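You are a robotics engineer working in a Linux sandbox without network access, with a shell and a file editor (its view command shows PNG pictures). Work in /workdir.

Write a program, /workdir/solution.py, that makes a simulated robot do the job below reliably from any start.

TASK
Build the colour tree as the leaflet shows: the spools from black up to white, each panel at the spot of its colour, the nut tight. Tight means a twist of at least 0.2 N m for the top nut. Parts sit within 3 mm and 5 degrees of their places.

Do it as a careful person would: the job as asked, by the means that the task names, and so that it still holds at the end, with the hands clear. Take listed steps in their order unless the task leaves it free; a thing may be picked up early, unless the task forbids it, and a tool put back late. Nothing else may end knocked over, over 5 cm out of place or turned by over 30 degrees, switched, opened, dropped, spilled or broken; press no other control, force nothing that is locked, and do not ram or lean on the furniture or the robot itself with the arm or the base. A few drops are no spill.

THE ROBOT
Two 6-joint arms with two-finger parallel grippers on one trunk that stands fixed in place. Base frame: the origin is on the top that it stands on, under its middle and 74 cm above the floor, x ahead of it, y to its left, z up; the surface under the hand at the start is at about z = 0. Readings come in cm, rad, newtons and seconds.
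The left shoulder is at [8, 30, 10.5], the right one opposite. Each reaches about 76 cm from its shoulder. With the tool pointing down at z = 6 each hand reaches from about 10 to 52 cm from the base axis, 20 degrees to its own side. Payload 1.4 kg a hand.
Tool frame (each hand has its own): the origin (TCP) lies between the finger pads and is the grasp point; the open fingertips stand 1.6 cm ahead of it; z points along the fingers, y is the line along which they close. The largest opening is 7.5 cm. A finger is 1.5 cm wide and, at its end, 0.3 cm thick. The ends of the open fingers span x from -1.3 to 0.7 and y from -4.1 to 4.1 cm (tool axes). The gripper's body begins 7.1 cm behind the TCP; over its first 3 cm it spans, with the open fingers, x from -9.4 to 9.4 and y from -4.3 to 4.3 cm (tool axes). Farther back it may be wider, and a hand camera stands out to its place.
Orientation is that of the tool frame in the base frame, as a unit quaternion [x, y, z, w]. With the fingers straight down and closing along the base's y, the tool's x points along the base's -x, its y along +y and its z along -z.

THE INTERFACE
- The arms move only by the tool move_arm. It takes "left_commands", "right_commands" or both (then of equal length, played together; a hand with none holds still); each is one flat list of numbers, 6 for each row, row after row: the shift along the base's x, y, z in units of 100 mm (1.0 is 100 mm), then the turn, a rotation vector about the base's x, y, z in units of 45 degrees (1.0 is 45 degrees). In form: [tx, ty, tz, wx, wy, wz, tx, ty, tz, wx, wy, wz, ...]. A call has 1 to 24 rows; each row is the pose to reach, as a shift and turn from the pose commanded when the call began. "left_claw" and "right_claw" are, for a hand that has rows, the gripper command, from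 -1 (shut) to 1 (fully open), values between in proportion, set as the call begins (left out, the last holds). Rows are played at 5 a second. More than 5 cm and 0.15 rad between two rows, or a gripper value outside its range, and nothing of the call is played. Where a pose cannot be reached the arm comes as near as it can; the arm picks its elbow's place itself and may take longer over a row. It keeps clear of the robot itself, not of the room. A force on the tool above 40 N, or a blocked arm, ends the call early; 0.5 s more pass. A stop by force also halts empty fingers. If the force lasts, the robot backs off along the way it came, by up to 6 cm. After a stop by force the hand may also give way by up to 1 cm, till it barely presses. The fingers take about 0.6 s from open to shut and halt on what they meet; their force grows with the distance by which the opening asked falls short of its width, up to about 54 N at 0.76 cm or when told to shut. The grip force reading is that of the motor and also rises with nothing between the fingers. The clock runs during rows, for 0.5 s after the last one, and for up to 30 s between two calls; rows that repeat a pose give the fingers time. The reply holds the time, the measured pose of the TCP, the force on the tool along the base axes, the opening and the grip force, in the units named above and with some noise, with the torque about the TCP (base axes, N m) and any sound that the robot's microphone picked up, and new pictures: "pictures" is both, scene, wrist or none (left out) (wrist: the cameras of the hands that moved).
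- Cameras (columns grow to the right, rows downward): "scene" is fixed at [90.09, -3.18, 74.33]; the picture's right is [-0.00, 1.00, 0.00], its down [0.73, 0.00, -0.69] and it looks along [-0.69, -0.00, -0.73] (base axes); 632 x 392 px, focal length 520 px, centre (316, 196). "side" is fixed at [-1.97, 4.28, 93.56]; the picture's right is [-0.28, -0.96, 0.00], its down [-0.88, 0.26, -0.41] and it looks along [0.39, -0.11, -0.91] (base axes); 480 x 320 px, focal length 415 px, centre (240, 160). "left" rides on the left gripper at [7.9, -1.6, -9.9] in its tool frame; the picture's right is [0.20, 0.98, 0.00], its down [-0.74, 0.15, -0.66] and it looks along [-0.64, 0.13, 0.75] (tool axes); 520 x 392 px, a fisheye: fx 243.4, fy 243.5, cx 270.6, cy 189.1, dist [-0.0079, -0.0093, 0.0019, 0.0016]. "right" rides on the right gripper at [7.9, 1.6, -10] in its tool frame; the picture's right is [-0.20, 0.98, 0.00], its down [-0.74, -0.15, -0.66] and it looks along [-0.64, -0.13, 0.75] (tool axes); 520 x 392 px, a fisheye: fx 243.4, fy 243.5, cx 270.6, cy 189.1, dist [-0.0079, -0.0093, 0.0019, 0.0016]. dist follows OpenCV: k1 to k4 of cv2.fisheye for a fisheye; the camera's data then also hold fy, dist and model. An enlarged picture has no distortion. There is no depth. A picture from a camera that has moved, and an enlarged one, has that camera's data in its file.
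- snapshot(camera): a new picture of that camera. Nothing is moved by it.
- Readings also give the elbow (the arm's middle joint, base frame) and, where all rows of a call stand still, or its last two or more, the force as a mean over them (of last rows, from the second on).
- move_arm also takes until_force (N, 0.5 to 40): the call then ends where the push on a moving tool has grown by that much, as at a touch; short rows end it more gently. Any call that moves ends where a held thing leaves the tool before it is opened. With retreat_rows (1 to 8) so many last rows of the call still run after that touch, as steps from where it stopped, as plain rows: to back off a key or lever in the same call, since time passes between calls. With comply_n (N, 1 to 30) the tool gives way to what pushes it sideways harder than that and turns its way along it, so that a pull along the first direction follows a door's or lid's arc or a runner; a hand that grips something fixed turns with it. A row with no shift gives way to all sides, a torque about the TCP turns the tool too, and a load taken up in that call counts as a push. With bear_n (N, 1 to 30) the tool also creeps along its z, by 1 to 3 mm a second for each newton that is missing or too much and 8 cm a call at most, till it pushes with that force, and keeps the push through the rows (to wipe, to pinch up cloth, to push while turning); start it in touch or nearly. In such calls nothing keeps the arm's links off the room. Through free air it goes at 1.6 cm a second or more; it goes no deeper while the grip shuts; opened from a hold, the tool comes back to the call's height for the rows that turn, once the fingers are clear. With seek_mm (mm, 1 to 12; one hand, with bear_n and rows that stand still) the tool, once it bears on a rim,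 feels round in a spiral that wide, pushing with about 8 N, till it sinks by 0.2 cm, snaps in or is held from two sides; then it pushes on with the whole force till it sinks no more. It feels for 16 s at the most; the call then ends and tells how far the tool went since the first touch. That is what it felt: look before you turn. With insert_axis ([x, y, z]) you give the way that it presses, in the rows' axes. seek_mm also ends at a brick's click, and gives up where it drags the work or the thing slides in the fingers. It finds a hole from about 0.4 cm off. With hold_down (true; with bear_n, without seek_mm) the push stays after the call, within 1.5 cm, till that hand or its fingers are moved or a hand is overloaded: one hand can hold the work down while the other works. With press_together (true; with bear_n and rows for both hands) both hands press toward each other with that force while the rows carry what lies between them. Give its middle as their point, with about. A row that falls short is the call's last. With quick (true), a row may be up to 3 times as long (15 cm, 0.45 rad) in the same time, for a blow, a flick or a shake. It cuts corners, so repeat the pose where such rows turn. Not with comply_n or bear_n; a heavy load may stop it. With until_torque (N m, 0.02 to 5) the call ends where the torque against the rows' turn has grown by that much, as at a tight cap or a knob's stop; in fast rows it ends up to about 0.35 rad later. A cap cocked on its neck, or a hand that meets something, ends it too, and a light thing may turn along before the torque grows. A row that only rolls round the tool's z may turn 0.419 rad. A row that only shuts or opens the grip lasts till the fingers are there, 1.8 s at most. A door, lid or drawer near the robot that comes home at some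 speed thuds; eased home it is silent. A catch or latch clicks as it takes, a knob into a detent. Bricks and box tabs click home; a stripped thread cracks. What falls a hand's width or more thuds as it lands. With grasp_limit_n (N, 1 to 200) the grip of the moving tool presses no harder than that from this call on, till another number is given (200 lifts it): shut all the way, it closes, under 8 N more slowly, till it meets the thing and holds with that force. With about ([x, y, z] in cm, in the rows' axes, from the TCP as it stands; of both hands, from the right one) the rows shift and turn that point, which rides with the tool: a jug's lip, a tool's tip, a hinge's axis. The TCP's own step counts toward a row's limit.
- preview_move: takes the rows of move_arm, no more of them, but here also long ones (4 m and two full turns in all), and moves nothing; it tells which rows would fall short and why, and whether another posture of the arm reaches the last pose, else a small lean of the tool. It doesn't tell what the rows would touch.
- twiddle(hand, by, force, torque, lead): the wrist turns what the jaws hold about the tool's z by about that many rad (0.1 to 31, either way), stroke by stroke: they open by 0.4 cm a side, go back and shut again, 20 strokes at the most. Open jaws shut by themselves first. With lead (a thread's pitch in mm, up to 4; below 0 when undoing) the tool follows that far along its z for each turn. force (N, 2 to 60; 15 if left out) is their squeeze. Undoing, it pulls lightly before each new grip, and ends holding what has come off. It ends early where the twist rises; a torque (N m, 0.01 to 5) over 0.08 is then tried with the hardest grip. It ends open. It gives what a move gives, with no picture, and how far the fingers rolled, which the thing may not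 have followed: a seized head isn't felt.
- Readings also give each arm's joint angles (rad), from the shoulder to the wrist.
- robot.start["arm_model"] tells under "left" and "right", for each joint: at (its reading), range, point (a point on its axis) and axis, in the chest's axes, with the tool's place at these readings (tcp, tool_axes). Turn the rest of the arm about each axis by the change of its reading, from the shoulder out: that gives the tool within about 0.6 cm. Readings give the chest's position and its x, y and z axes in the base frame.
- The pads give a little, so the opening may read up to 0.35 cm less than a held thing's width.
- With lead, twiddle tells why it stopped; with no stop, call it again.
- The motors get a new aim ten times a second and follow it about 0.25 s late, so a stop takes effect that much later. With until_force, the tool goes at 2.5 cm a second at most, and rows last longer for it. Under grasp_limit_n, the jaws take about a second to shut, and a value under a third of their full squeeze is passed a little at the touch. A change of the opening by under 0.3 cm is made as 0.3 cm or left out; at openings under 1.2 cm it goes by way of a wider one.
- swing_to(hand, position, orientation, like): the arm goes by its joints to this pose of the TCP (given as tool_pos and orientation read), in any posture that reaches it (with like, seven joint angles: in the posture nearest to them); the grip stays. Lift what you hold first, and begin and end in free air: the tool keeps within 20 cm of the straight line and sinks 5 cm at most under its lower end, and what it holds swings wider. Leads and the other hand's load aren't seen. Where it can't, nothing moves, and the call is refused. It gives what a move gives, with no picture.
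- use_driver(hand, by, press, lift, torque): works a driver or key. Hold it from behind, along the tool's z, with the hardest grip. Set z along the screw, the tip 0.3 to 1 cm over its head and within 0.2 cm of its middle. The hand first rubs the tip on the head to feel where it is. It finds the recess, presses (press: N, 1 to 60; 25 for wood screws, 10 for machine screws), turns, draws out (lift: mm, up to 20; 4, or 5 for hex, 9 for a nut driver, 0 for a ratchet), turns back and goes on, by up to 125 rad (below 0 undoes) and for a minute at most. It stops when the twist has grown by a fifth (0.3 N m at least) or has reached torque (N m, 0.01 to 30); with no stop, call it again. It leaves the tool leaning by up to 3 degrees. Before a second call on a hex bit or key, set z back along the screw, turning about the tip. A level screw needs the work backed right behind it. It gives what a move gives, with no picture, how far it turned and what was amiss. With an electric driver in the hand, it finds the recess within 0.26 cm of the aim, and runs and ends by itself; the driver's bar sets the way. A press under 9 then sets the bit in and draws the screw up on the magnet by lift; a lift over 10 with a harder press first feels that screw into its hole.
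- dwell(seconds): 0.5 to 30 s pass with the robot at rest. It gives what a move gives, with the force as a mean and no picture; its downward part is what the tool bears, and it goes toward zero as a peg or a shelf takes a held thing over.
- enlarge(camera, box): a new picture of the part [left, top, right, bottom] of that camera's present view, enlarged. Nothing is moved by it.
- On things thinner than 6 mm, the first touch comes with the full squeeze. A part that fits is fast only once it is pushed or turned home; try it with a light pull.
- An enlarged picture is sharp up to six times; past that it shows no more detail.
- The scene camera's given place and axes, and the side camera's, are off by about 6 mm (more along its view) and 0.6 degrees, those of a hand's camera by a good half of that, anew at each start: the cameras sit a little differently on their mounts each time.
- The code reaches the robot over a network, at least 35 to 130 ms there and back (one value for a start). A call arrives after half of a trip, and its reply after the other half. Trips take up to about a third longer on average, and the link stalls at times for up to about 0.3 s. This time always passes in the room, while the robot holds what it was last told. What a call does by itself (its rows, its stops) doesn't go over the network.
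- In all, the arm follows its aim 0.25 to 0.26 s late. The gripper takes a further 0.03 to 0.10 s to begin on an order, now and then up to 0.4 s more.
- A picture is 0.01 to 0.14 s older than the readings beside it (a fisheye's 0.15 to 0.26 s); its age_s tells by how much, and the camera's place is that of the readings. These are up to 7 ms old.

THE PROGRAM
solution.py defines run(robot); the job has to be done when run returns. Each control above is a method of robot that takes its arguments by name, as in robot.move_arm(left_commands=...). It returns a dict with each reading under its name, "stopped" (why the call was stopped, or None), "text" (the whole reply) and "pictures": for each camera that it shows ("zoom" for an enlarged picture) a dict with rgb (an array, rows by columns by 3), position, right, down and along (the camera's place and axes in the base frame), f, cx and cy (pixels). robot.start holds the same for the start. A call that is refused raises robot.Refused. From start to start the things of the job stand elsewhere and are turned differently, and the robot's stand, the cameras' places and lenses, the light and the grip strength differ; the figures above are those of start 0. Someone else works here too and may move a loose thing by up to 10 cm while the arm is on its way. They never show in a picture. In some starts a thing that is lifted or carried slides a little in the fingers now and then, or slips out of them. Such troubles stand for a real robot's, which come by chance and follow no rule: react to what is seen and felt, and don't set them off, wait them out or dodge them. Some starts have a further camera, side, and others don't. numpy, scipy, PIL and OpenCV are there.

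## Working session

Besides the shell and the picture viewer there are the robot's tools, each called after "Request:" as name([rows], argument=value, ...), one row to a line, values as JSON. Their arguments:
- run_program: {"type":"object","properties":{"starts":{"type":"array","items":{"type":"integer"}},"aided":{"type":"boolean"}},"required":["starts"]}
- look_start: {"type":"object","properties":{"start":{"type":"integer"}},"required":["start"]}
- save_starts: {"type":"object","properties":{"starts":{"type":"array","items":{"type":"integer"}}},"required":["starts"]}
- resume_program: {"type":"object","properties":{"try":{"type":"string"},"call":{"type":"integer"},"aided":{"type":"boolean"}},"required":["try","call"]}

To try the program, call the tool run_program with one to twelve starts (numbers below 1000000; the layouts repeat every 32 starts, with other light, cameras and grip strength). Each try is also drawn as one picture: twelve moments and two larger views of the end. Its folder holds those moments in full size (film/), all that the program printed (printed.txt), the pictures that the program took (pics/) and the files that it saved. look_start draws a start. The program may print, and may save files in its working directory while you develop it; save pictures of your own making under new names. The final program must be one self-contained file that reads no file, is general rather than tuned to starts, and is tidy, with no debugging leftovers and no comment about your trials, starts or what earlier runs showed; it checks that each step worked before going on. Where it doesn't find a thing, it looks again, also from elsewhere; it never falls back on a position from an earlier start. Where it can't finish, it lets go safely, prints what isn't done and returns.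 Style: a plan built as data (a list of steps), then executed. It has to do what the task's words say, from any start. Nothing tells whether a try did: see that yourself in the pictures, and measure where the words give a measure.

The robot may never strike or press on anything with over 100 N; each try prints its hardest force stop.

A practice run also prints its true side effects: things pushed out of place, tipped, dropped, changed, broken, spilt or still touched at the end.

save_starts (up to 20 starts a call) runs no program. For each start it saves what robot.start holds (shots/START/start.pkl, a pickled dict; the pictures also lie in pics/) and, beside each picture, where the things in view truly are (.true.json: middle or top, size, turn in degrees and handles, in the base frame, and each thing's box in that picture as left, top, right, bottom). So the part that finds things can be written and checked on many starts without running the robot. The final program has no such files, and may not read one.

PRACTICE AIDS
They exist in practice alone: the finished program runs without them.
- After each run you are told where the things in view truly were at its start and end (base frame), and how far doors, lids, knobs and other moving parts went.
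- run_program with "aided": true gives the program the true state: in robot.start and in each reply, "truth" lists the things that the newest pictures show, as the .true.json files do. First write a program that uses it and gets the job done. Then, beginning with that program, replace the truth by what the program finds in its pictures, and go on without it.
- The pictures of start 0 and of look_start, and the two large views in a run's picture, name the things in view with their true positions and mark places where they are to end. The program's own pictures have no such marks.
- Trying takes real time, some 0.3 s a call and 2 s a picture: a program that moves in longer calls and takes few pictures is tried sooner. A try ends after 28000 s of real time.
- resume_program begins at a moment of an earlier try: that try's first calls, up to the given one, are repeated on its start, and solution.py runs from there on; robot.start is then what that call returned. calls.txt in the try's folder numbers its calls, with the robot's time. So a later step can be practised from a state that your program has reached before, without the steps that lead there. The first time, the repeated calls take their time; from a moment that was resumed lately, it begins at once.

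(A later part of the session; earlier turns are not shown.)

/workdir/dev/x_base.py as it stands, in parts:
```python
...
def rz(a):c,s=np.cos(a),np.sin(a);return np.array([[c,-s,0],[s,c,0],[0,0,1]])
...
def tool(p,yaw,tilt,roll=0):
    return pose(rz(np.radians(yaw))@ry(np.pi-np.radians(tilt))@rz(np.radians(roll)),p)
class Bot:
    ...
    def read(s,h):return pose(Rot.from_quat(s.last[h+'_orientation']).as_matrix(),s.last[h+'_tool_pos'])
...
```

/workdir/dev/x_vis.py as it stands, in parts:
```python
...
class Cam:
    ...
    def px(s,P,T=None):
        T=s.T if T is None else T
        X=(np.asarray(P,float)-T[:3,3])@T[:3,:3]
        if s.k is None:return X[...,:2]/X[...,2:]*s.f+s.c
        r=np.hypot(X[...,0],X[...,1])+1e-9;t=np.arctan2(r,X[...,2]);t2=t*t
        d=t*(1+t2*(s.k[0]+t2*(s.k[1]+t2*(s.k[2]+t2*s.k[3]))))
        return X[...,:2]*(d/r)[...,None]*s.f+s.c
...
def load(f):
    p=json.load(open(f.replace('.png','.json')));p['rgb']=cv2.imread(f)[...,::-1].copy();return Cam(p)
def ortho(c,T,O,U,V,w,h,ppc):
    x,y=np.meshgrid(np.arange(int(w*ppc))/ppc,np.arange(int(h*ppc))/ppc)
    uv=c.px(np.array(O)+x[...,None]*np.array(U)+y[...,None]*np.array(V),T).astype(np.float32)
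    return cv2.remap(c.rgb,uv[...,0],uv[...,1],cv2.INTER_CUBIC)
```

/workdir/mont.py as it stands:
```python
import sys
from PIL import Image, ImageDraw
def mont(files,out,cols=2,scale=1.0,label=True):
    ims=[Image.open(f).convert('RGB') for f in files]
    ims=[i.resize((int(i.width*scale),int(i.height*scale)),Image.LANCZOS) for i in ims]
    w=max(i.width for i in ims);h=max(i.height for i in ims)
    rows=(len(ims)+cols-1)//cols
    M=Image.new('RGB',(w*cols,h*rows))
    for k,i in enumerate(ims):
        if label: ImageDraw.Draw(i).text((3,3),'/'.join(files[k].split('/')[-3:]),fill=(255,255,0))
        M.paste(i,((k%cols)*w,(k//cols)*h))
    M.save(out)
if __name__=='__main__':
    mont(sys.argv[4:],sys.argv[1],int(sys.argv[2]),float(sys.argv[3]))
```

Request:
run_program(starts=[3,9], aided=true)

```text
start 3: the program ran to its end; ended at 132 s after 168 calls; force stops 0; side effects: none; picture: runs/006_start3/film.png
truly, at the start (base frame, cm): colour tree foot middle [32.0, 4.5, 8.2], turned -79.0 degrees; black spool middle [23.1, -10.9, 1.2], turned -129.0 degrees; dark grey spool middle [24.8, 20.4, 1.2], turned 25.0 degrees; middle grey spool middle [25.9, -27.7, 1.2], turned 81.0 degrees; light grey spool middle [15.2, -3.0, 1.2], turned 35.0 degrees; white spool middle [13.5, 26.4, 1.2], turned 159.0 degrees; red colour panel middle [38.9, -15.5, 7.4], turned 26.0 degrees; orange colour panel middle [43.7, 29.4, 7.4], turned -45.0 degrees; yellow colour panel middle [41.6, -21.1, 7.4], turned 26.0 degrees; green colour panel middle [36.2, -9.9, 7.4], turned 26.0 degrees; blue colour panel middle [39.4, 25.0, 7.4], turned -45.0 degrees; purple colour panel middle [48.1, 33.9, 7.4], turned -45.0 degrees; top disc middle [49.3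, 50.3, 0.4], turned -11.0 degrees; top nut middle [13.9, -14.5, 0.9], turned -47.0 degrees; slotted stand middle [42.7, 30.2, 1.1], turned -45.0 degrees; slotted stand middle [37.9, -16.3, 1.1], turned 26.0 degrees
truly, at the end (base frame, cm): colour tree foot middle [32.0, 4.5, 8.2], turned -79.0 degrees; black spool middle [23.1, -10.9, 1.2], turned -129.0 degrees; dark grey spool middle [24.8, 20.4, 1.2], turned 25.0 degrees; middle grey spool middle [25.9, -27.7, 1.2], turned 81.0 degrees; light grey spool middle [15.2, -3.0, 1.2], turned 35.0 degrees; white spool middle [13.5, 26.4, 1.2], turned 159.0 degrees; red colour panel middle [38.9, -15.5, 7.4], turned 26.0 degrees; orange colour panel middle [43.7, 29.4, 7.4], turned -45.0 degrees; yellow colour panel middle [41.6, -21.1, 7.4], turned 26.0 degrees; green colour panel middle [36.2, -9.9, 7.4], turned 26.0 degrees; blue colour panel middle [39.4, 25.0, 7.4], turned -45.0 degrees; purple colour panel middle [48.1, 33.9, 7.4], turned -45.0 degrees; top disc middle [49.3, 50.3, 0.4], turned -11.0 degrees; top nut middle [13.9, -14.5, 0.9], turned -47.0 degrees; slotted stand middle [42.7, 30.2, 1.1], turned -45.0 degrees; slotted stand middle [37.9, -16.3, 1.1], turned 26.0 degrees

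start 9: the program ran to its end; ended at 134 s after 169 calls; force stops 0; side effects: none; picture: runs/006_start9/film.png
truly, at the start (base frame, cm): colour tree foot middle [34.0, 6.9, 8.2], turned 87.0 degrees; black spool middle [28.4, -8.4, 1.2], turned -79.0 degrees; dark grey spool middle [14.7, 5.0, 1.2], turned -141.0 degrees; middle grey spool middle [24.0, -20.9, 1.2], turned 13.0 degrees; light grey spool middle [20.9, -2.5, 1.2], turned 144.0 degrees; white spool middle [21.0, 7.1, 1.2], turned -41.0 degrees; red colour panel middle [44.4, -16.7, 7.4], turned 28.0 degrees; orange colour panel middle [44.8, 26.8, 7.4], turned -24.0 degrees; yellow colour panel middle [47.3, -22.2, 7.4], turned 28.0 degrees; green colour panel middle [41.5, -11.2, 7.4], turned 28.0 degrees; blue colour panel middle [42.4, 21.1, 7.4], turned -24.0 degrees; purple colour panel middle [47.4, 32.6, 7.3], turned -24.0 degrees; top disc middle [38.0, 45.1, 0.4], turned 51.0 degrees; top nut middle [16.0, -22.4, 0.9], turned 123.0 degrees; slotted stand middle [43.6, 27.1, 1.1], turned -24.0 degrees; slotted stand middle [43.4, -17.5, 1.1], turned 28.0 degrees
truly, at the end (base frame, cm): colour tree foot middle [34.0, 6.9, 8.2], turned 87.0 degrees; black spool middle [28.4, -8.4, 1.2], turned -79.0 degrees; dark grey spool middle [14.7, 5.0, 1.2], turned -141.0 degrees; middle grey spool middle [24.0, -20.9, 1.2], turned 13.0 degrees; light grey spool middle [20.9, -2.5, 1.2], turned 144.0 degrees; white spool middle [21.0, 7.1, 1.2], turned -41.0 degrees; red colour panel middle [44.4, -16.7, 7.4], turned 28.0 degrees; orange colour panel middle [44.8, 26.8, 7.4], turned -24.0 degrees; yellow colour panel middle [47.3, -22.2, 7.4], turned 28.0 degrees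; green colour panel middle [41.5, -11.2, 7.4], turned 28.0 degrees; blue colour panel middle [42.4, 21.1, 7.4], turned -24.0 degrees; purple colour panel middle [47.4, 32.6, 7.3], turned -24.0 degrees; top disc middle [38.0, 45.1, 0.4], turned 51.0 degrees; top nut middle [16.0, -22.4, 0.9], turned 123.0 degrees; slotted stand middle [43.6, 27.1, 1.1], turned -24.0 degrees; slotted stand middle [43.4, -17.5, 1.1], turned 28.0 degrees
```

```bash
cd /workdir; cat > dev/m3.py <<'EOF'
import sys;sys.path.insert(0,'dev')
from x_vis import *
from x_base import *
rows=[]
for run,idx in (('006_start3',(0,1,2,3)),('006_start9',(1,3))):
    L=pickle.load(open(f'runs/{run}/log.pkl','rb'))
    P=[(n,k,r) for n,k,r in L[1:] if r.get('pictures')][:4]
    tr=L[0][2]['truth']
    for i in idx:
        c=Cam(P[i][2]['pictures']['zoom']);c.rgb=cv2.resize(c.rgb,(480,320));rows.append(c.rgb)
cv2.imwrite('/tmp/a.png',np.vstack([np.hstack(rows[:3]),np.hstack(rows[3:])])[...,::-1])
EOF
python3 dev/m3.py
```

```text
(no output)
```

View /tmp/a.png

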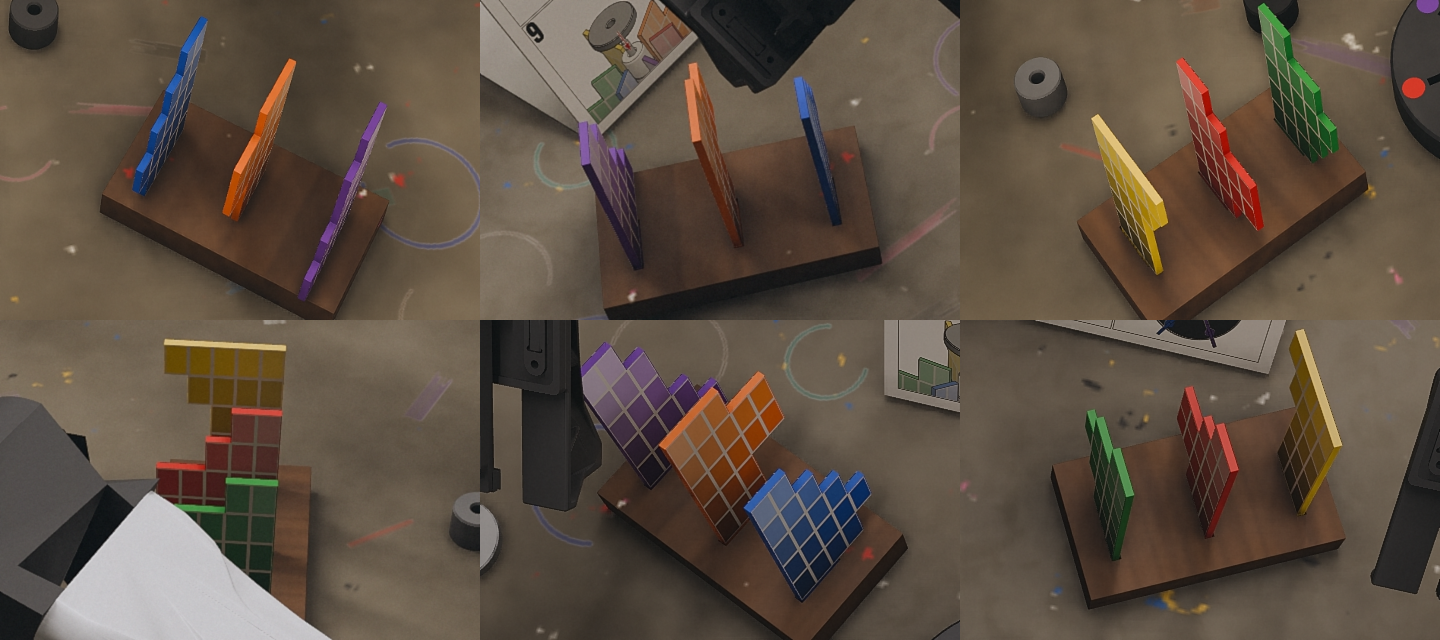

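```bash
cd /workdir; cat > dev/m4.py <<'EOF'
import sys;sys.path.insert(0,'dev')
from x_vis import *
from x_base import *
C=[]
for s in range(16):
    d=pickle.load(open(f'shots/{s}/start.pkl','rb'));tr=json.load(open(f'shots/{s}/pics/000_scene.true.json'))['things']
    for k,p in d['pictures'].items():C.append((Cam(p),tr))
for run in ('003_start0','006_start3','006_start9'):
    L=pickle.load(open(f'runs/{run}/log.pkl','rb'))
    for n,k,r in L[1:]:
        for p in r.get('pictures',{}).values():C.append((Cam(p),L[0][2]['truth']))
rows=[]
for col in ('red','orange','yellow','purple'):
    sc=[]
    for c,tr in C:
        t=[t for t in tr if t['name'].startswith(col)][0];R=rz(np.radians(t['yaw']));ce=np.array(t['centre'])
        X=np.array([ce+R@[a,0,b] for a,b in((-5,-7),(5,-7),(5,8),(-5,8))]);u=c.px(X)
        if ((X-c.T[:3,3])@c.T[:3,2]<1).any() or (u<0).any() or (u>c.rgb.shape[1::-1]).any():continue
        sc.append((cv2.contourArea(u.astype(np.float32)),ortho(c,c.T,ce+R@[-6,0,9],R[:,0],[0,0,-1],12,17,14)))
    sc.sort(key=lambda a:-a[0]);rows.append(np.hstack([a[1] for a in sc[:20:2]]))
cv2.imwrite('/tmp/a.png',np.vstack(rows)[...,::-1])
EOF
python3 dev/m4.py
```

```text
(no output)
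```

View /tmp/a.png

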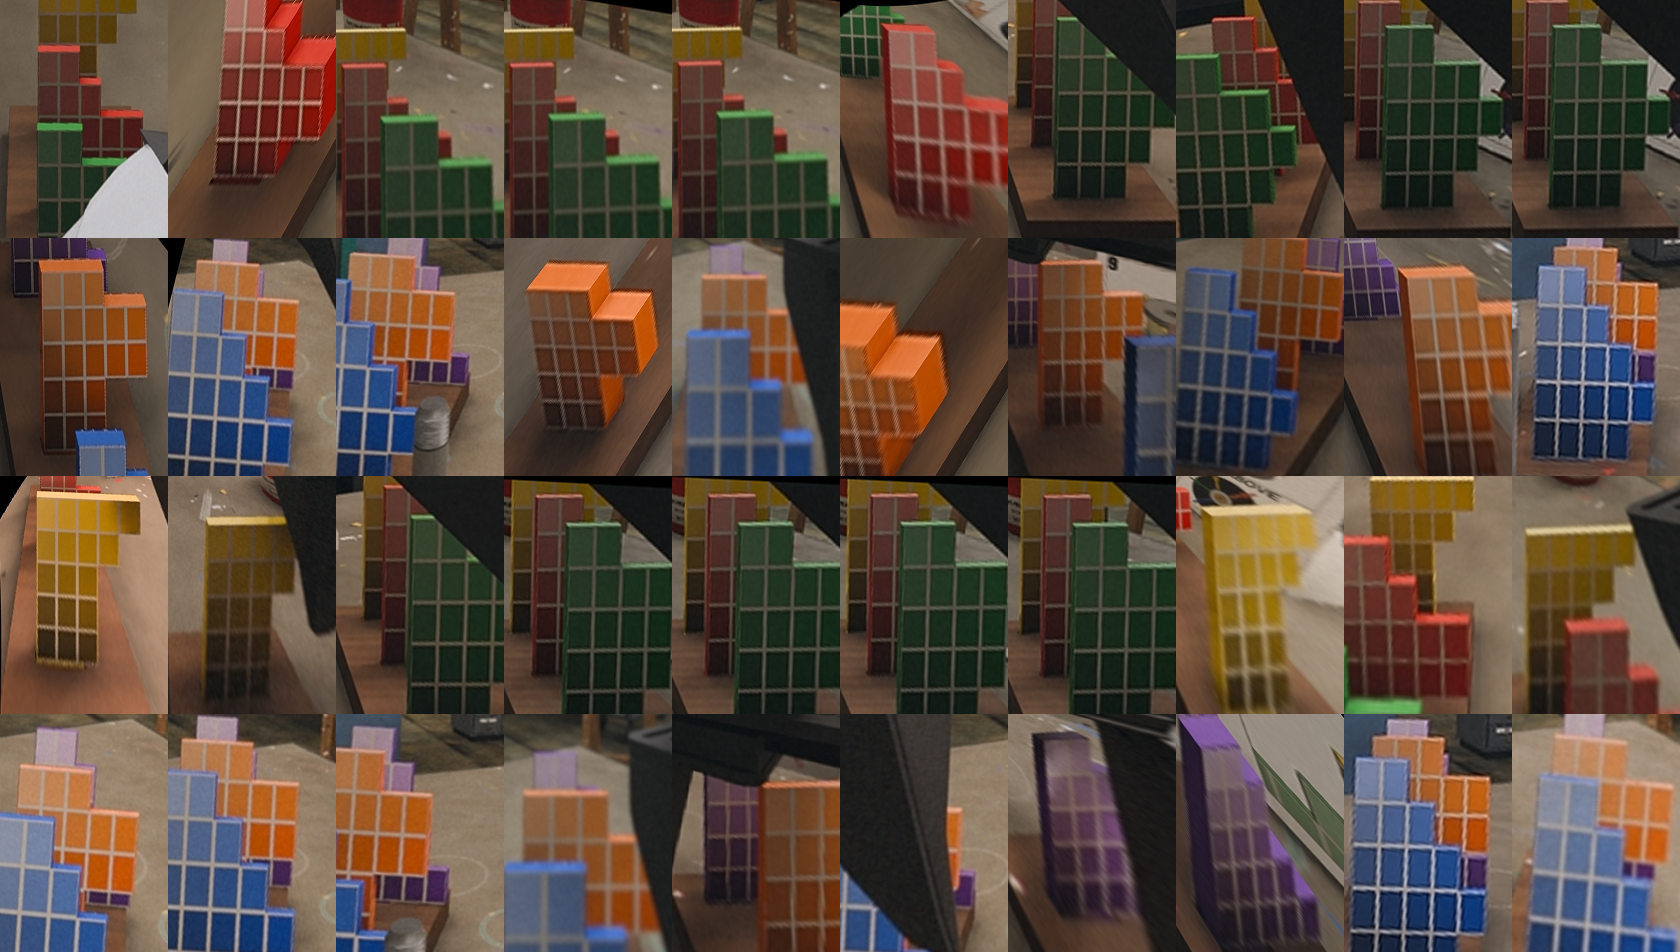

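```bash
cd /workdir
mkdir -p src; cat > src/a_head.py <<'EOF'
"""Builds the colour tree: five spools, six panels, the top disc and the nut.

Lengths are in cm and poses are 4x4 matrices in the base frame. The heavy foot is the
reference: each hand finds its own true pose from pictures of it, and a part is steered
to its place by what the hand's camera sees of both.
"""
import itertools

import cv2
import numpy as np
from scipy.spatial.transform import Rotation

EOF
cat > src/b_geom.py <<'EOF'

# ---------------------------------------------------------------- geometry

X, Y, Z = np.eye(3)
DEG = np.pi / 180
norm = np.linalg.norm


def rx(a):
    c, s = np.cos(a), np.sin(a)
    return np.array([[1, 0, 0], [0, c, -s], [0, s, c]])


def ry(a):
    c, s = np.cos(a), np.sin(a)
    return np.array([[c, 0, s], [0, 1, 0], [-s, 0, c]])


def rz(a):
    c, s = np.cos(a), np.sin(a)
    return np.array([[c, -s, 0], [s, c, 0], [0, 0, 1]])


def pose(p=(0, 0, 0), R=None):
    T = np.eye(4)
    T[:3, 3] = p
    if R is not None:
        T[:3, :3] = R
    return T


def inv(T):
    return pose(-T[:3, :3].T @ T[:3, 3], T[:3, :3].T)


def at(T, points):
    return np.asarray(points, float) @ T[:3, :3].T + T[:3, 3]


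def unit(v):
    return v / (norm(v, axis=-1, keepdims=True) + 1e-12)


def wrap(a):
    return (a + np.pi) % (2 * np.pi) - np.pi


def heading(v):
    return np.arctan2(v[1], v[0])


def turn(w):
    return cv2.Rodrigues(np.asarray(w, float))[0]


def rotvec(R):
    return Rotation.from_matrix(R).as_rotvec()


def lean(T):
    return np.arccos(np.clip(T[2, 2], -1, 1))


def shifted(T, d):
    return pose(d) @ T


def nudged(T, d):
    """T turned about its own origin by d[:3] and shifted by d[3:]."""
    return pose(T[:3, 3] + d[3:], turn(d[:3]) @ T[:3, :3])


def gap(A, B):
    """The nudge that takes B to A."""
    return np.r_[rotvec(A[:3, :3] @ B[:3, :3].T), A[:3, 3] - B[:3, 3]]


def swung(T, w, centre):
    R = turn(w)
    return pose(centre - R @ centre, R) @ T


def doubt(T, shift=0.0, tilt=0.0, pivot=None, axes=np.eye(3)):
    """Covariance of a nudge of T: shifts along the axes, and turns about them at pivot."""
    arm = T[:3, 3] - (T[:3, 3] if pivot is None else pivot)
    turns = (axes * tilt).T
    rows = np.r_[np.c_[turns, np.cross(turns, arm)], np.c_[np.zeros((3, 3)), (axes * shift).T]]
    return rows.T @ rows + 1e-10 * np.eye(6)


# ---------------------------------------------------------------- the parts

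COLOURS = ('red', 'orange', 'yellow', 'green', 'blue', 'purple')
HUE = dict(zip(COLOURS, (3, 22, 44, 122, 218, 278)))
CELLS = dict(red=(3, 5, 5, 3, 2), orange=(3, 3, 5, 5, 3), yellow=(3, 3, 3, 4, 5),
             green=(3, 4, 5, 4, 2), blue=(4, 5, 4, 3, 2), purple=(5, 4, 3, 3, 2))
CELL_W, CELL_H, TAB_W, TAB_H, THICK = 1.5, 2.4, 3.5, 1.5, 0.5
SPOOLS = ('black', 'dark grey', 'middle grey', 'light grey', 'white')
RADIUS = dict(zip(SPOOLS, (1.9, 1.775, 1.65, 1.525, 1.4)), disc=2.8, nut=1.4)
HEIGHT = dict(dict.fromkeys(SPOOLS, 2.4), disc=0.8, nut=1.7)
FOOT_R, FOOT_H, SPOT_AT, SPOT_R = 8.0, 2.2, 6.9, 0.82
SLOT_AT, SLOT_L, SLOT_W, SLOT_FLOOR = 3.97, 3.6, 0.56, 0.68
ROD_R, ROD_TOP = 0.4, 16.3


def panel_boxes(colour):
    """A panel as boxes (low, high). Origin: middle of the tab's end; x outward, z up."""
    x0, y = -TAB_W / 2, THICK / 2
    boxes = [((x0, -y, 0), (-x0, y, TAB_H))]
    row = 0
    for cells, run in itertools.groupby(CELLS[colour]):
        top = row + len(list(run))
        boxes.append(((x0, -y, TAB_H + row * CELL_H), (x0 + cells * CELL_W, y, TAB_H + top * CELL_H)))
        row = top
    return np.array(boxes)


def panel_outline(colour):
    """The corners (x, z) of a panel, anticlockwise."""
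    corners = [(-TAB_W / 2, 0)]
    for low, high in panel_boxes(colour):
        corners += [(high[0], low[2]), (high[0], high[2])]
    return np.array(corners + [(-TAB_W / 2, corners[-1][1])])


def slot_pose(foot, colour):
    R = rz(COLOURS.index(colour) * np.pi / 3)
    return foot @ pose(R @ [SLOT_AT, 0, SLOT_FLOOR], R)

EOF
cat > src/d_vision.py <<'EOF'

# ---------------------------------------------------------------- pictures

class View:
    """A picture with its camera. `fix` takes the camera's given pose to the believed one."""

    def __init__(self, picture, fix=np.eye(4)):
        self.rgb = np.ascontiguousarray(picture['rgb'], np.float32)
        u, _, v = np.linalg.svd(np.c_[picture['right'], picture['down'], picture['along']])
        self.given = pose(picture['position'], u @ v)
        self.T = fix @ self.given
        self.f = np.array([picture['f'], picture.get('fy', picture['f'])], float)
        self.c = np.array([picture['cx'], picture['cy']]) - 0.5
        self.bend = np.r_[picture['dist'][::-1], 1] if picture.get('model') == 'fisheye' else None
        self.size = np.array(self.rgb.shape[1::-1])
        self.smooth = cv2.GaussianBlur(self.rgb, (0, 0), 0.7)

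    @property
    def eye(self):
        return self.T[:3, 3]

    def pixel(self, points):
        P = (np.asarray(points, float) - self.eye) @ self.T[:3, :3]
        if self.bend is None:
            return P[..., :2] / np.maximum(P[..., 2:], 1e-3) * self.f + self.c
        r = norm(P[..., :2], axis=-1, keepdims=True) + 1e-9
        a = np.arctan2(r, P[..., 2:])
        return P[..., :2] / r * a * np.polyval(self.bend, a * a) * self.f + self.c

    def ray(self, pixels):
        m = (np.asarray(pixels, float) - self.c) / self.f
        if self.bend is None:
            return unit(np.concatenate([m, np.ones_like(m[..., :1])], -1)) @ self.T[:3, :3].T
        a = d = norm(m, axis=-1, keepdims=True) + 1e-9
        for _ in range(4):
            a = d / np.polyval(self.bend, a * a)
        return np.concatenate([m / d * np.sin(a), np.cos(a)], -1) @ self.T[:3, :3].T

    def on_level(self, pixels, z):
        d = self.ray(pixels)
        return self.eye + d * (z - self.eye[2]) / np.minimum(d[..., 2:], -1e-3)

    def holds(self, pixels, margin=2):
        inside = ((pixels > margin) & (pixels < self.size - 1 - margin)).all(-1)
        if self.bend is not None:
            inside &= norm(pixels - self.size / 2, axis=-1) < 0.485 * self.size[0]
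        return inside

    def colour(self, pixels, image=None):
        uv = np.asarray(pixels, np.float32)
        flat = uv.reshape(-1, uv.shape[-2], 2)
        got = cv2.remap(self.smooth if image is None else image, flat, None, cv2.INTER_LINEAR,
                        borderMode=cv2.BORDER_REPLICATE)
        return got.reshape(uv.shape[:-1] + got.shape[2:])


def brightness(rgb):
    return np.log(rgb.mean(-1) + 10)


def likeness(rgb, colour):
    """How much of the colour there is in each pixel, from 0 to 1."""
    hsv = cv2.cvtColor(np.float32(rgb).reshape(-1, 1, 3), cv2.COLOR_RGB2HSV).reshape(rgb.shape)
    off = (hsv[..., 0] - HUE[colour] + 180) % 360 - 180
    width = 14 if colour in COLOURS[:3] else 35
    return hsv[..., 1] * hsv[..., 2] / (hsv[..., 2] + 12) * np.exp(-0.5 * (off / width) ** 2)


def contrast(kind, inner, outer):
    """How well two colours suit the two sides of an edge of this kind; about 1 is good."""
    if kind in COLOURS:
        return (likeness(inner, kind) - likeness(outer, kind)) / 0.2
    if kind == 'any':
        step = np.log(inner + 10) - np.log(outer + 10)
        return np.hypot(step.mean(-1), 2 * (step[..., 0] - step[..., 2])) / 0.2
    step = brightness(inner) - brightness(outer)
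    return dict(spot=step / 0.4, light=step / 0.12, dark=-step / 0.2)[kind]


# ---------------------------------------------------------------- edge models
# An edge is (kind, points, tangents, outward directions), in the frame of its thing.

def line_edge(kind, a, b, outward, step=0.4):
    a, b = np.array(a, float), np.array(b, float)
    n = max(2, int(round(norm(b - a) / step)))
    P = a + (b - a) * ((np.arange(n) + 0.75) / (n + 0.5))[:, None]
    return kind, P, np.tile(unit(b - a), (n, 1)), np.tile(np.array(outward, float), (n, 1))


def ring_edge(kind, centre, radius, n, keep=None):
    a = (np.arange(n) + 0.5) * 2 * np.pi / n
    out = np.c_[np.cos(a), np.sin(a), np.zeros(n)]
    P = np.array(centre, float) + radius * out
    use = np.ones(n, bool) if keep is None else keep(P, out)
    return kind, P[use], np.cross(Z, out)[use], out[use]


def flank_edges(eye, radius, z0, z1, step=0.3):
    """The two outlines of an upright cylinder round the z axis."""
    half = np.arccos(min(1, radius / norm(eye[:2])))
    outs = [rz(heading(eye) + side * half) @ X for side in (-1, 1)]
    return [line_edge('any', o * radius + z0 * Z, o * radius + z1 * Z, o, step) for o in outs]


def foot_edges(eye):
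    edges = [ring_edge('any', FOOT_H * Z, FOOT_R - 0.08, 60, lambda P, o: ((eye - P) * o).sum(1) < -4),
             ring_edge('dark', 0.1 * Z, FOOT_R, 40, lambda P, o: ((eye - P) * o).sum(1) > 2)]
    for k in range(6):
        u, v = rz(k * np.pi / 3)[:, :2].T
        mid, along, across = u * SLOT_AT + FOOT_H * Z, u * SLOT_L / 2, v * SLOT_W / 2
        edges.append(ring_edge('spot', u * SPOT_AT + (FOOT_H + 0.02) * Z, SPOT_R, 16))
        for s in (-1, 1):
            edges.append(line_edge('dark', mid - along + s * across, mid + along + s * across, s * v))
            edges.append(line_edge('dark', mid + s * along - across / 2, mid + s * along + across / 2, s * u))
    return edges


def rod_edges(eye, bare_from):
    """The rod above the height up to which it is covered, with its end face."""
    edges = [ring_edge('any', ROD_TOP * Z, 0.3, 12)]
    if bare_from < ROD_TOP - 1.8:
        edges += flank_edges(eye, ROD_R, bare_from + 0.3, ROD_TOP - 1.4, 0.4)
    return edges + flank_edges(eye, ROD_R - 0.03, max(bare_from, ROD_TOP - 1.3), ROD_TOP - 0.3, 0.2)


def panel_edges(colour, eye):
    """The outline of a panel as seen from eye, and the pale lines between its cells."""
    near = np.sign(eye[1]) * THICK / 2 * Y
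    face_seen = abs(eye[1]) > THICK / 2
    corners = np.insert(panel_outline(colour), 1, 0, axis=1)
    sides = list(zip(corners, np.roll(corners, -1, 0)))
    normals = [np.cross(Y, unit(b - a)) for a, b in sides]
    seen = [(eye - a) @ n > 0 for (a, _), n in zip(sides, normals)]
    edges = []
    for i, ((a, b), n) in enumerate(zip(sides, normals)):
        if seen[i]:
            edges.append(line_edge(colour, a - near, b - near, -unit(near) + n))
        if seen[i] != face_seen:
            edges.append(line_edge(colour, a + near, b + near, unit(near) + n))
        if seen[i] != seen[i - 1]:
            edges.append(line_edge(colour, a - 0.8 * near, a + 0.8 * near, n + normals[i - 1], 0.13))
    if face_seen:
        cells, x0 = CELLS[colour], -TAB_W / 2
        for row in range(1, 5):
            a = np.array([x0, 0, TAB_H + row * CELL_H]) + near
            edges.append(line_edge('line', a + 0.2 * X, a + (min(cells[row - 1:row + 1]) * CELL_W - 0.2) * X, Z, 0.6))
        if abs(unit(eye - 7 * Z)[1]) > 0.3:
            for row, col in itertools.product(range(5), range(1, 5)):
                if col < cells[row]:
                    a = np.array([x0 + col * CELL_W, 0, TAB_H + row * CELL_H]) + near
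                    edges.append(line_edge('line', a + 0.3 * Z, a + (CELL_H - 0.3) * Z, X, 0.9))
    return edges


# ---------------------------------------------------------------- fitting models to pictures

def hidden(points, eye, solids, slack=0.12):
    """Which points lie behind any of the solids, each a pose and planes (n, d) with n.x <= d."""
    out = np.zeros(len(points), bool)
    ends = points + unit(eye - points) * slack
    for T, planes in solids:
        back = inv(T)
        a, b = at(back, ends), at(back, eye)
        rate = (b - a) @ planes[:, :3].T
        rate[np.abs(rate) < 1e-9] = 1e-9
        t = (planes[:, 3] - a @ planes[:, :3].T) / rate
        out |= np.where(rate < 0, t, 0).max(1).clip(0) < np.where(rate > 0, t, 1).min(1).clip(None, 1)
    return out


def box_planes(low, high, grow=0.0):
    return np.c_[np.r_[np.eye(3), -np.eye(3)], np.r_[high, -np.array(low)] + grow]


def drum_planes(radius, z0, z1):
    a = np.arange(12) * np.pi / 6
    return np.r_[np.c_[np.cos(a), np.sin(a), 0 * a, np.full(12, radius)], [[0, 0, 1, z1], [0, 0, -1, -z0]]]


class Samples:
    """The visible edge points of a model in one view, with how a nudge moves them."""

    def __init__(self, view, model, T, blockers):
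        edges, own = model(at(inv(T), view.eye))
        kinds = np.concatenate([[e[0]] * len(e[1]) for e in edges])
        P, D, O = (np.concatenate([e[k] for e in edges]) for k in (1, 2, 3))
        P, D, O = at(T, P), D @ T[:3, :3].T, O @ T[:3, :3].T
        uv = view.pixel(P)
        use = view.holds(uv, 4) & ((P - view.eye) @ view.T[:3, 2] > 1)
        use[use] = ~hidden(P[use], view.eye, [(T, planes) for planes in own] + list(blockers))
        P, D, O, self.uv, self.kinds = P[use], D[use], O[use], uv[use], kinds[use]
        slope = np.stack([view.pixel(P + 0.01 * e) - self.uv for e in np.eye(3)], -1) / 0.01
        self.along = unit(np.einsum('nij,nj->ni', slope, D))
        across = self.along[:, ::-1] * [1, -1]
        self.out = across * np.where(np.einsum('ni,nij,nj->n', across, slope, O) < 0, -1, 1)[:, None]
        self.J2 = np.concatenate([np.cross((P - T[:3, 3])[:, None], slope), slope], -1)
        self.J = np.einsum('ni,nij->nj', self.out, self.J2)
        self.view = view

    def response(self, uv, width, image=None):
        """How well the picture suits each edge if it lay at uv (points, trials, 2)."""
        step = self.out[:, None] * width
        inner, outer = self.view.colour(uv - step, image), self.view.colour(uv + step, image)
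        got = np.zeros(uv.shape[:2], np.float32)
        for kind in set(self.kinds):
            k = self.kinds == kind
            if kind == 'line':
                middle = self.view.colour(uv[k], image)
                got[k] = (np.log(middle.min(-1) + 10) - np.log(np.maximum(inner[k], outer[k]).min(-1) + 10)) / 0.15
            else:
                got[k] = contrast(kind, inner[k], outer[k])
        return got.clip(0, 1)

    def candidates(self, reach, count=3):
        """The best few edges along each point's normal: offsets in pixels, and weights."""
        s = np.arange(-reach - 1, reach + 1.1, 0.5)
        uv = self.uv[:, None] + self.out[:, None] * s[:, None]
        rgb = sum(self.view.colour(uv + self.along[:, None] * k) for k in (-1.2, 0, 1.2)) / 3
        slope = norm(np.roll(rgb, -1, 1) - np.roll(rgb, 1, 1), axis=-1)
        slope = np.where((self.kinds == 'line')[:, None], rgb.min(-1), slope)
        a, b, c = slope[:, 1:-3], slope[:, 2:-2], slope[:, 3:-1]
        near_best = cv2.dilate(slope, np.ones((1, 9), np.uint8))[:, 2:-2]
        uv = uv[:, 2:-2]
        weight = self.response(uv, 2.0) * ((b >= a) & (b > c)) * self.view.holds(uv) * (b / (near_best + 1e-6)) ** 2
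        offset = s[2:-2] + 0.25 * (a - c) / np.minimum(a - 2 * b + c, -1e-6)
        best = np.argsort(-weight * (1 - 0.2 * np.abs(s[2:-2]) / reach), 1)[:, :count]
        return np.take_along_axis(offset, best, 1), np.take_along_axis(weight, best, 1)


class Fit:
    """A pose found in pictures: `support` is the share of its visible edges that were met."""

    def __init__(self, T, cov, met=0.0, count=0, score=-np.inf):
        self.T, self.cov, self.count, self.score = T, cov, count, score
        self.support = met / max(count, 1)


def rough_poses(view, model, T, cov, blockers, count):
    """Slides the model over the picture and returns the poses at its best few places."""
    s = Samples(view, model, T, blockers)
    if len(s.uv) < 8:
        return []
    J = s.J2.mean(0)
    spread = J @ cov @ J.T
    reach = np.minimum(3 * np.sqrt(np.diag(spread)), 160)
    if reach.max() < 5:
        return []
    step = max(1.5, np.sqrt(reach.prod()) / 24)
    grid = np.stack(np.meshgrid(*[np.arange(-r, r + step, step) for r in reach]), -1)
    nudges = grid.reshape(-1, 2) @ (cov @ J.T @ np.linalg.inv(spread)).T
    uv = s.uv[:, None] + np.einsum('nij,kj->nki', s.J2, nudges)
    image = cv2.GaussianBlur(view.rgb, (0, 0), 0.5 * step)
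    score = (s.response(uv, max(2.0, step), image) * view.holds(uv)).sum(0).reshape(grid.shape[:2])
    peaks = np.flatnonzero(score >= cv2.dilate(score, np.ones((5, 5), np.uint8)))
    return [nudged(T, nudges[k]) for k in peaks[np.argsort(-score.ravel()[peaks])][:count]]


def polish(views, model, T, prior, cov, blockers, reaches):
    """Pulls the model onto the edges near it, from many slightly different beginnings."""
    info = np.linalg.inv(cov)
    rng = np.random.default_rng(0)
    for reach in reaches:
        found = [s for s in (Samples(v, model, T, blockers) for v in views) if len(s.uv)]
        if sum(len(s.uv) for s in found) < 8:
            return Fit(prior, cov)
        J = np.concatenate([s.J for s in found])
        offset, weight = map(np.concatenate, zip(*[s.candidates(reach) for s in found]))
        home = gap(prior, T)
        wide = np.linalg.cholesky(np.linalg.inv(info + J.T @ J / len(J) * (5 / reach) ** 2))
        d = rng.standard_normal((24 if reach > 4 else 1, 6)) @ wide.T
        d[0] = 0
        for sigma in np.geomspace(max(1.0, reach / 3), 0.7, 8):
            miss = offset - (d @ J.T)[..., None]
            w = weight * np.exp(-0.5 * (miss / sigma) ** 2)
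            w = w / (w.sum(-1, keepdims=True) + 0.3) * 0.3 / sigma ** 2
            H = (J.T * w.sum(-1)[:, None]) @ J + info
            d = np.linalg.solve(H, ((w * offset).sum(-1) @ J + info @ home)[..., None])[..., 0]
        met = (weight * np.exp(-0.5 * (offset - (d @ J.T)[..., None]) ** 2)).max(-1).sum(-1)
        score = met - np.einsum('ki,ij,kj->k', d - home, info, d - home)
        k = score.argmax()
        T = nudged(T, d[k])
    return Fit(T, np.linalg.inv(H[k]), met[k], len(J), score[k])


def fit(views, model, prior, cov, blockers=(), tries=3):
    """The pose near `prior` at which a model suits the views best. The widest view comes first."""
    starts = [prior] + (rough_poses(views[0], model, prior, cov, blockers, tries) if tries else [])
    best = max((polish(views[:1], model, T, prior, cov, blockers, (9, 4)) for T in starts), key=lambda f: f.score)
    return polish(views, model, best.T, prior, cov, blockers, (8, 4, 3) if len(views) > 1 else (3,))

EOF
cat > dev/dbg.py <<'EOF'
import pickle,json,glob,time,sys
def draw(view,model,T,blockers=(),scale=1,im=None,col=None):
    if im is None:im=cv2.resize(np.uint8(np.clip(255*(view.rgb/255)**.8,0,255)),None,fx=scale,fy=scale,interpolation=cv2.INTER_CUBIC)
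    s=Samples(view,model,T,blockers)
    if len(s.uv):
        o,w=s.candidates(3);m=(w*np.exp(-.5*o**2)).max(1)
        for u,k in zip(s.uv,m):
            cv2.circle(im,tuple(np.int32(((u+.5)*scale-.5)*16)),16,col or ((0,255,0) if k>.5 else (255,255,0) if k>.2 else (255,0,255)),-1,cv2.LINE_AA,4)
    return im
def sheet(ims,path,cols=3):
    h=max(i.shape[0] for i in ims);w=max(i.shape[1] for i in ims);rows=(len(ims)+cols-1)//cols
    M=np.zeros((h*rows,w*cols,3),np.uint8)
    for k,i in enumerate(ims):M[k//cols*h:k//cols*h+i.shape[0],k%cols*w:k%cols*w+i.shape[1]]=i
    cv2.imwrite(path,M[...,::-1])
np.set_printoptions(precision=2,suppress=True,linewidth=170)
EOF
cat > dev/lib.py <<'EOF'
import glob as _g
for _f in sorted(_g.glob('/workdir/src/*.py'))+['/workdir/dev/dbg.py']:exec(compile(open(_f).read(),_f,'exec'))
EOF
cat > dev/m5.py <<'EOF'
exec(open('dev/lib.py').read())
out={};ims=[]
for run in ('006_start3','006_start9'):
    L=pickle.load(open(f'runs/{run}/log.pkl','rb'))
    t=[t for t in L[0][2]['truth'] if 'foot' in t['name']][0];F=pose(t['centre'][:2]+[0],rz(t['yaw']*DEG))
    model=lambda e:(foot_edges(e)+rod_edges(e,FOOT_H),[drum_planes(.38,2.2,16.2)])
    for i,(n,k,r) in enumerate(L):
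        if n=='enlarge' and k['camera'] in('left','right'):
            vs=[View(L[i-1][2]['pictures'][k['camera']]),View(r['pictures']['zoom'])]
            t0=time.time();cov=doubt(F,.7,2.5*DEG,vs[0].eye)
            f0=fit(vs[:1],model,F,cov);f=fit(vs[1:],model,f0.T,doubt(F,.3,1*DEG,vs[0].eye)*4)
            C=F@inv(f.T)@vs[1].T;C0=F@inv(f0.T)@vs[0].T;g=gap(C,vs[1].T);g0=gap(C0,vs[0].T)
            print(run,k['camera'],f'{f0.support:.2f} {f.support:.2f} {f.count} {time.time()-t0:.2f}',g[:3]/DEG,g[3:],'| fish-zoom',(g0-g)[:3]/DEG,(g0-g)[3:],'moved',gap(vs[0].T,vs[1].T)[3:]) if i%5==0 else 0
            out.setdefault((run,k['camera']),[]).append(dict(C=C,given=vs[1].T,reading=k['reading'],sup=f.support,cov=f.cov,Ff=f.T,F=F))
            if len(ims)<6 and i%7==0:ims+=[draw(vs[0],model,f0.T),draw(vs[1],model,f.T)]
sheet(ims,'/tmp/a.png',3);pickle.dump(out,open('/tmp/cal.pkl','wb'))
EOF
python3 dev/m5.py
```

```text
006_start3 left 0.84 0.88 346 0.44 [ 2.05  1.99 -0.39] [ 0.69  0.54 -0.28] | fish-zoom [-0.01 -0.14  0.07] [-0.05 -0.04 -0.03] moved [ 0.   -0.01  0.01]
006_start3 left 0.87 0.88 328 0.39 [ 1.97  2.76 -0.4 ] [ 0.02  0.47 -0.35] | fish-zoom [0.04 0.01 0.06] [ 0.05  0.04 -0.06] moved [0. 0. 0.]
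006_start3 left 0.87 0.87 318 0.37 [ 3.19  1.61 -0.34] [ 0.04  0.48 -1.37] | fish-zoom [-0.08  0.23  0.14] [0.1  0.06 0.06] moved [0. 0. 0.]
006_start3 left 0.87 0.87 351 0.46 [ 2.63  1.56 -0.29] [ 0.54  1.34 -0.06] | fish-zoom [-0.18 -0.26  0.03] [ 0.02 -0.05 -0.2 ] moved [0. 0. 0.]
006_start3 left 0.88 0.88 353 0.45 [ 2.56  1.55 -0.21] [ 0.52  1.38 -0.05] | fish-zoom [-0.12 -0.19  0.1 ] [ 0.01 -0.09 -0.19] moved [0.   0.01 0.  ]
006_start3 left 0.87 0.87 347 0.42 [ 1.35  2.24 -0.16] [ 0.38  0.99 -0.22] | fish-zoom [-0.   -0.03  0.09] [-0.04 -0.06 -0.03] moved [0. 0. 0.]
006_start3 right 0.86 0.91 348 0.41 [-4.7  -2.85  3.15] [0.32 0.83 0.19] | fish-zoom [ 1.4   1.04 -0.03] [ 0.48 -0.69 -0.47] moved [ 0.   -0.03 -0.01]
006_start3 right 0.86 0.86 352 0.43 [-2.69 -3.33  3.81] [ 0.41 -0.32 -0.91] | fish-zoom [-0.01  0.02 -0.04] [0.01 0.03 0.01] moved [0. 0. 0.]
006_start3 right 0.85 0.85 356 0.43 [-3.03 -1.8   3.94] [ 0.55 -0.2  -0.37] | fish-zoom [ 0.08 -0.1   0.05] [ 0.06  0.13 -0.09] moved [ 0.01 -0.01  0.  ]
006_start3 right 0.84 0.84 357 0.40 [-3.97 -2.84  3.91] [ 0.2  -0.59 -1.25] | fish-zoom [0.05 0.24 0.01] [0.06 0.01 0.19] moved [0. 0. 0.]
006_start3 right 0.88 0.89 317 0.40 [-3.36 -1.51  3.78] [ 0.39 -0.16 -0.7 ] | fish-zoom [ 0.   -0.06 -0.03] [ 0.03  0.02 -0.04] moved [ 0.    0.   -0.01]
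006_start9 left 0.84 0.84 353 0.43 [2.54 1.49 0.48] [-0.14 -0.12 -1.2 ] | fish-zoom [0.02 0.18 0.09] [0.11 0.03 0.04] moved [0. 0. 0.]
006_start9 left 0.88 0.88 348 0.45 [1.72 1.99 0.89] [-0.06  0.35  0.09] | fish-zoom [ 0.02 -0.14  0.03] [-0.07 -0.   -0.03] moved [0. 0. 0.]
006_start9 left 0.85 0.86 357 0.55 [2.19 1.26 0.75] [-0.36  0.72 -0.22] | fish-zoom [-0.19 -0.32 -0.  ] [ 0.12 -0.03 -0.34] moved [ 0.    0.02 -0.01]
006_start9 left 0.84 0.87 357 0.47 [2.06 1.2  1.07] [-0.28  0.74 -0.2 ] | fish-zoom [-0.19 -0.29  0.02] [ 0.11 -0.   -0.31] moved [0. 0. 0.]
006_start9 left 0.85 0.86 348 0.38 [1.07 1.76 0.44] [-0.03  0.85 -0.86] | fish-zoom [ 0.2   0.23 -0.07] [0.03 0.04 0.31] moved [0. 0. 0.]
006_start9 right 0.83 0.82 320 0.45 [-2.08 -2.35  0.69] [-0.29  0.57 -1.02] | fish-zoom [ 0.13 -0.04  0.06] [ 0.   -0.05 -0.01] moved [0.   0.01 0.  ]
006_start9 right 0.84 0.84 314 0.44 [-2.03 -1.39  0.66] [-0.3   0.48 -0.6 ] | fish-zoom [ 0.04 -0.07 -0.01] [-0.06 -0.01 -0.03] moved [0. 0. 0.]
006_start9 right 0.86 0.89 341 0.47 [-2.72 -0.86 -0.16] [ 0.07  0.59 -1.08] | fish-zoom [-0.04  0.04  0.04] [0.02 0.01 0.  ] moved [0. 0. 0.]
006_start9 right 0.88 0.89 352 0.47 [-2.38 -2.37  0.82] [-0.2   0.48 -1.35] | fish-zoom [0.1  0.65 0.11] [ 0.11 -0.06  0.52] moved [0. 0. 0.]
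006_start9 right 0.87 0.89 352 0.48 [-2.29 -2.29  0.9 ] [-0.29  0.63 -1.35] | fish-zoom [0.08 0.6  0.11] [ 0.07 -0.04  0.49] moved [0.   0.01 0.02]
006_start9 right 0.85 0.86 347 0.47 [-2.06 -0.9   0.63] [-0.08  0.13 -0.22] | fish-zoom [ 0.07  0.03 -0.02] [-0.02 -0.02  0.01] moved [0. 0. 0.]
```

View /tmp/a.png

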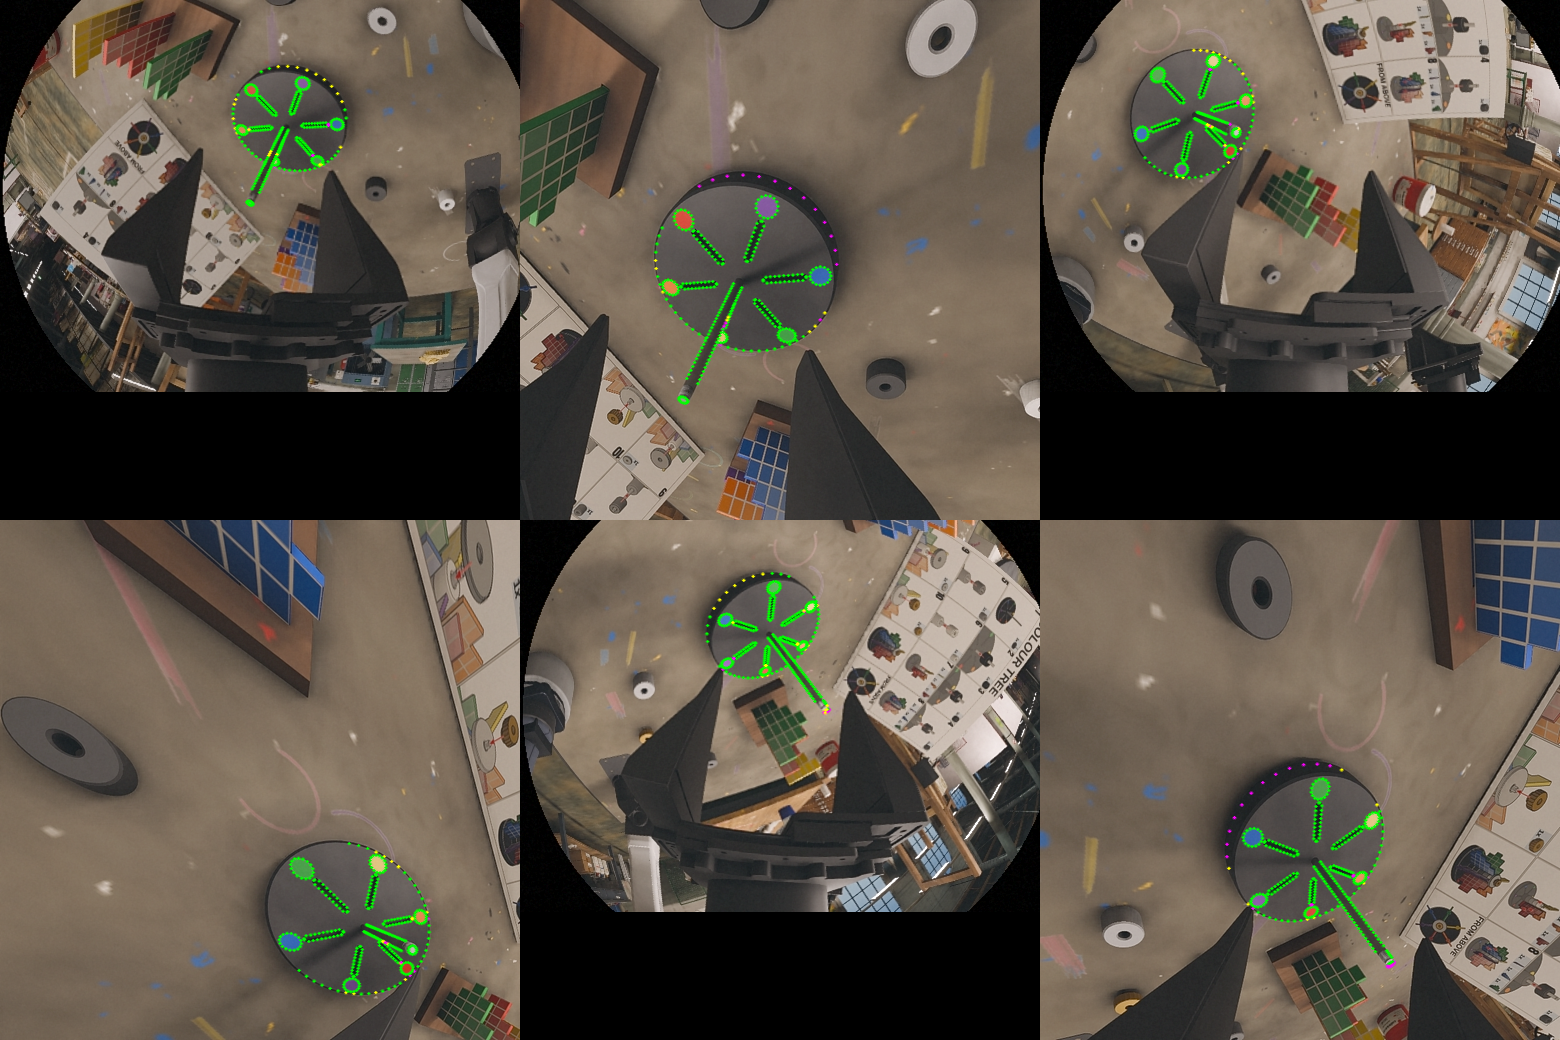

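```bash
cd /workdir; cat > dev/m6.py <<'EOF'
exec(open('dev/lib.py').read())
from scipy.optimize import least_squares
cal=pickle.load(open('/tmp/cal.pkl','rb'));V=[]
for run in ('006_start3','006_start9'):
    L=pickle.load(open(f'runs/{run}/log.pkl','rb'));cnt={'left':0,'right':0}
    for i,(n,k,r) in enumerate(L):
        if n=='enlarge' and k['camera'] in cnt:
            c=cal[run,k['camera']][cnt[k['camera']]];cnt[k['camera']]+=1
            if i%2:V.append([View(r['pictures']['zoom']),c['Ff']])
model=lambda e:(foot_edges(e)+rod_edges(e,FOOT_H),[drum_planes(.38,2.2,16.2)])
def total():
    s=0
    for v in V:
        f=polish([v[0]],model,v[1],v[1],doubt(v[1],1,3*DEG),(),(4,4,3));s+=f.support;v.append(f.T)
    return s/len(V)
for name,vals in (('FOOT_H',[2.2,2.3,2.4,2.5,2.6,2.7]),('FOOT_R',[7.95,8,8.05]),('SLOT_AT',[3.93,3.95,3.97,4,4.03]),('SLOT_W',[.54,.56,.58,.6]),('SLOT_L',[3.54,3.58,3.62,3.66]),('SPOT_R',[.8,.825,.85]),('FOOT_H',[2.3,2.4,2.5,2.6])):
    sc=[]
    for x in vals:
        globals()[name]=x;sc.append(total())
    k=int(np.argmax(sc));globals()[name]=vals[k]
    for v in V:v[1]=v[2+k];del v[2:]
    print(name,vals,np.round(sc,4).tolist())
EOF
python3 dev/m6.py
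```

```text
FOOT_H [2.2, 2.3, 2.4, 2.5, 2.6, 2.7] [0.8632, 0.8686, 0.8739, 0.884, 0.8905, 0.889]
FOOT_R [7.95, 8, 8.05] [0.8716, 0.8907, 0.9024]
SLOT_AT [3.93, 3.95, 3.97, 4, 4.03] [0.9025, 0.9033, 0.9026, 0.8979, 0.8908]
SLOT_W [0.54, 0.56, 0.58, 0.6] [0.9013, 0.9033, 0.903, 0.9002]
SLOT_L [3.54, 3.58, 3.62, 3.66] [0.8987, 0.9022, 0.9037, 0.9033]
SPOT_R [0.8, 0.825, 0.85] [0.9065, 0.9016, 0.8847]
FOOT_H [2.3, 2.4, 2.5, 2.6] [0.8836, 0.8953, 0.9051, 0.9065]
```

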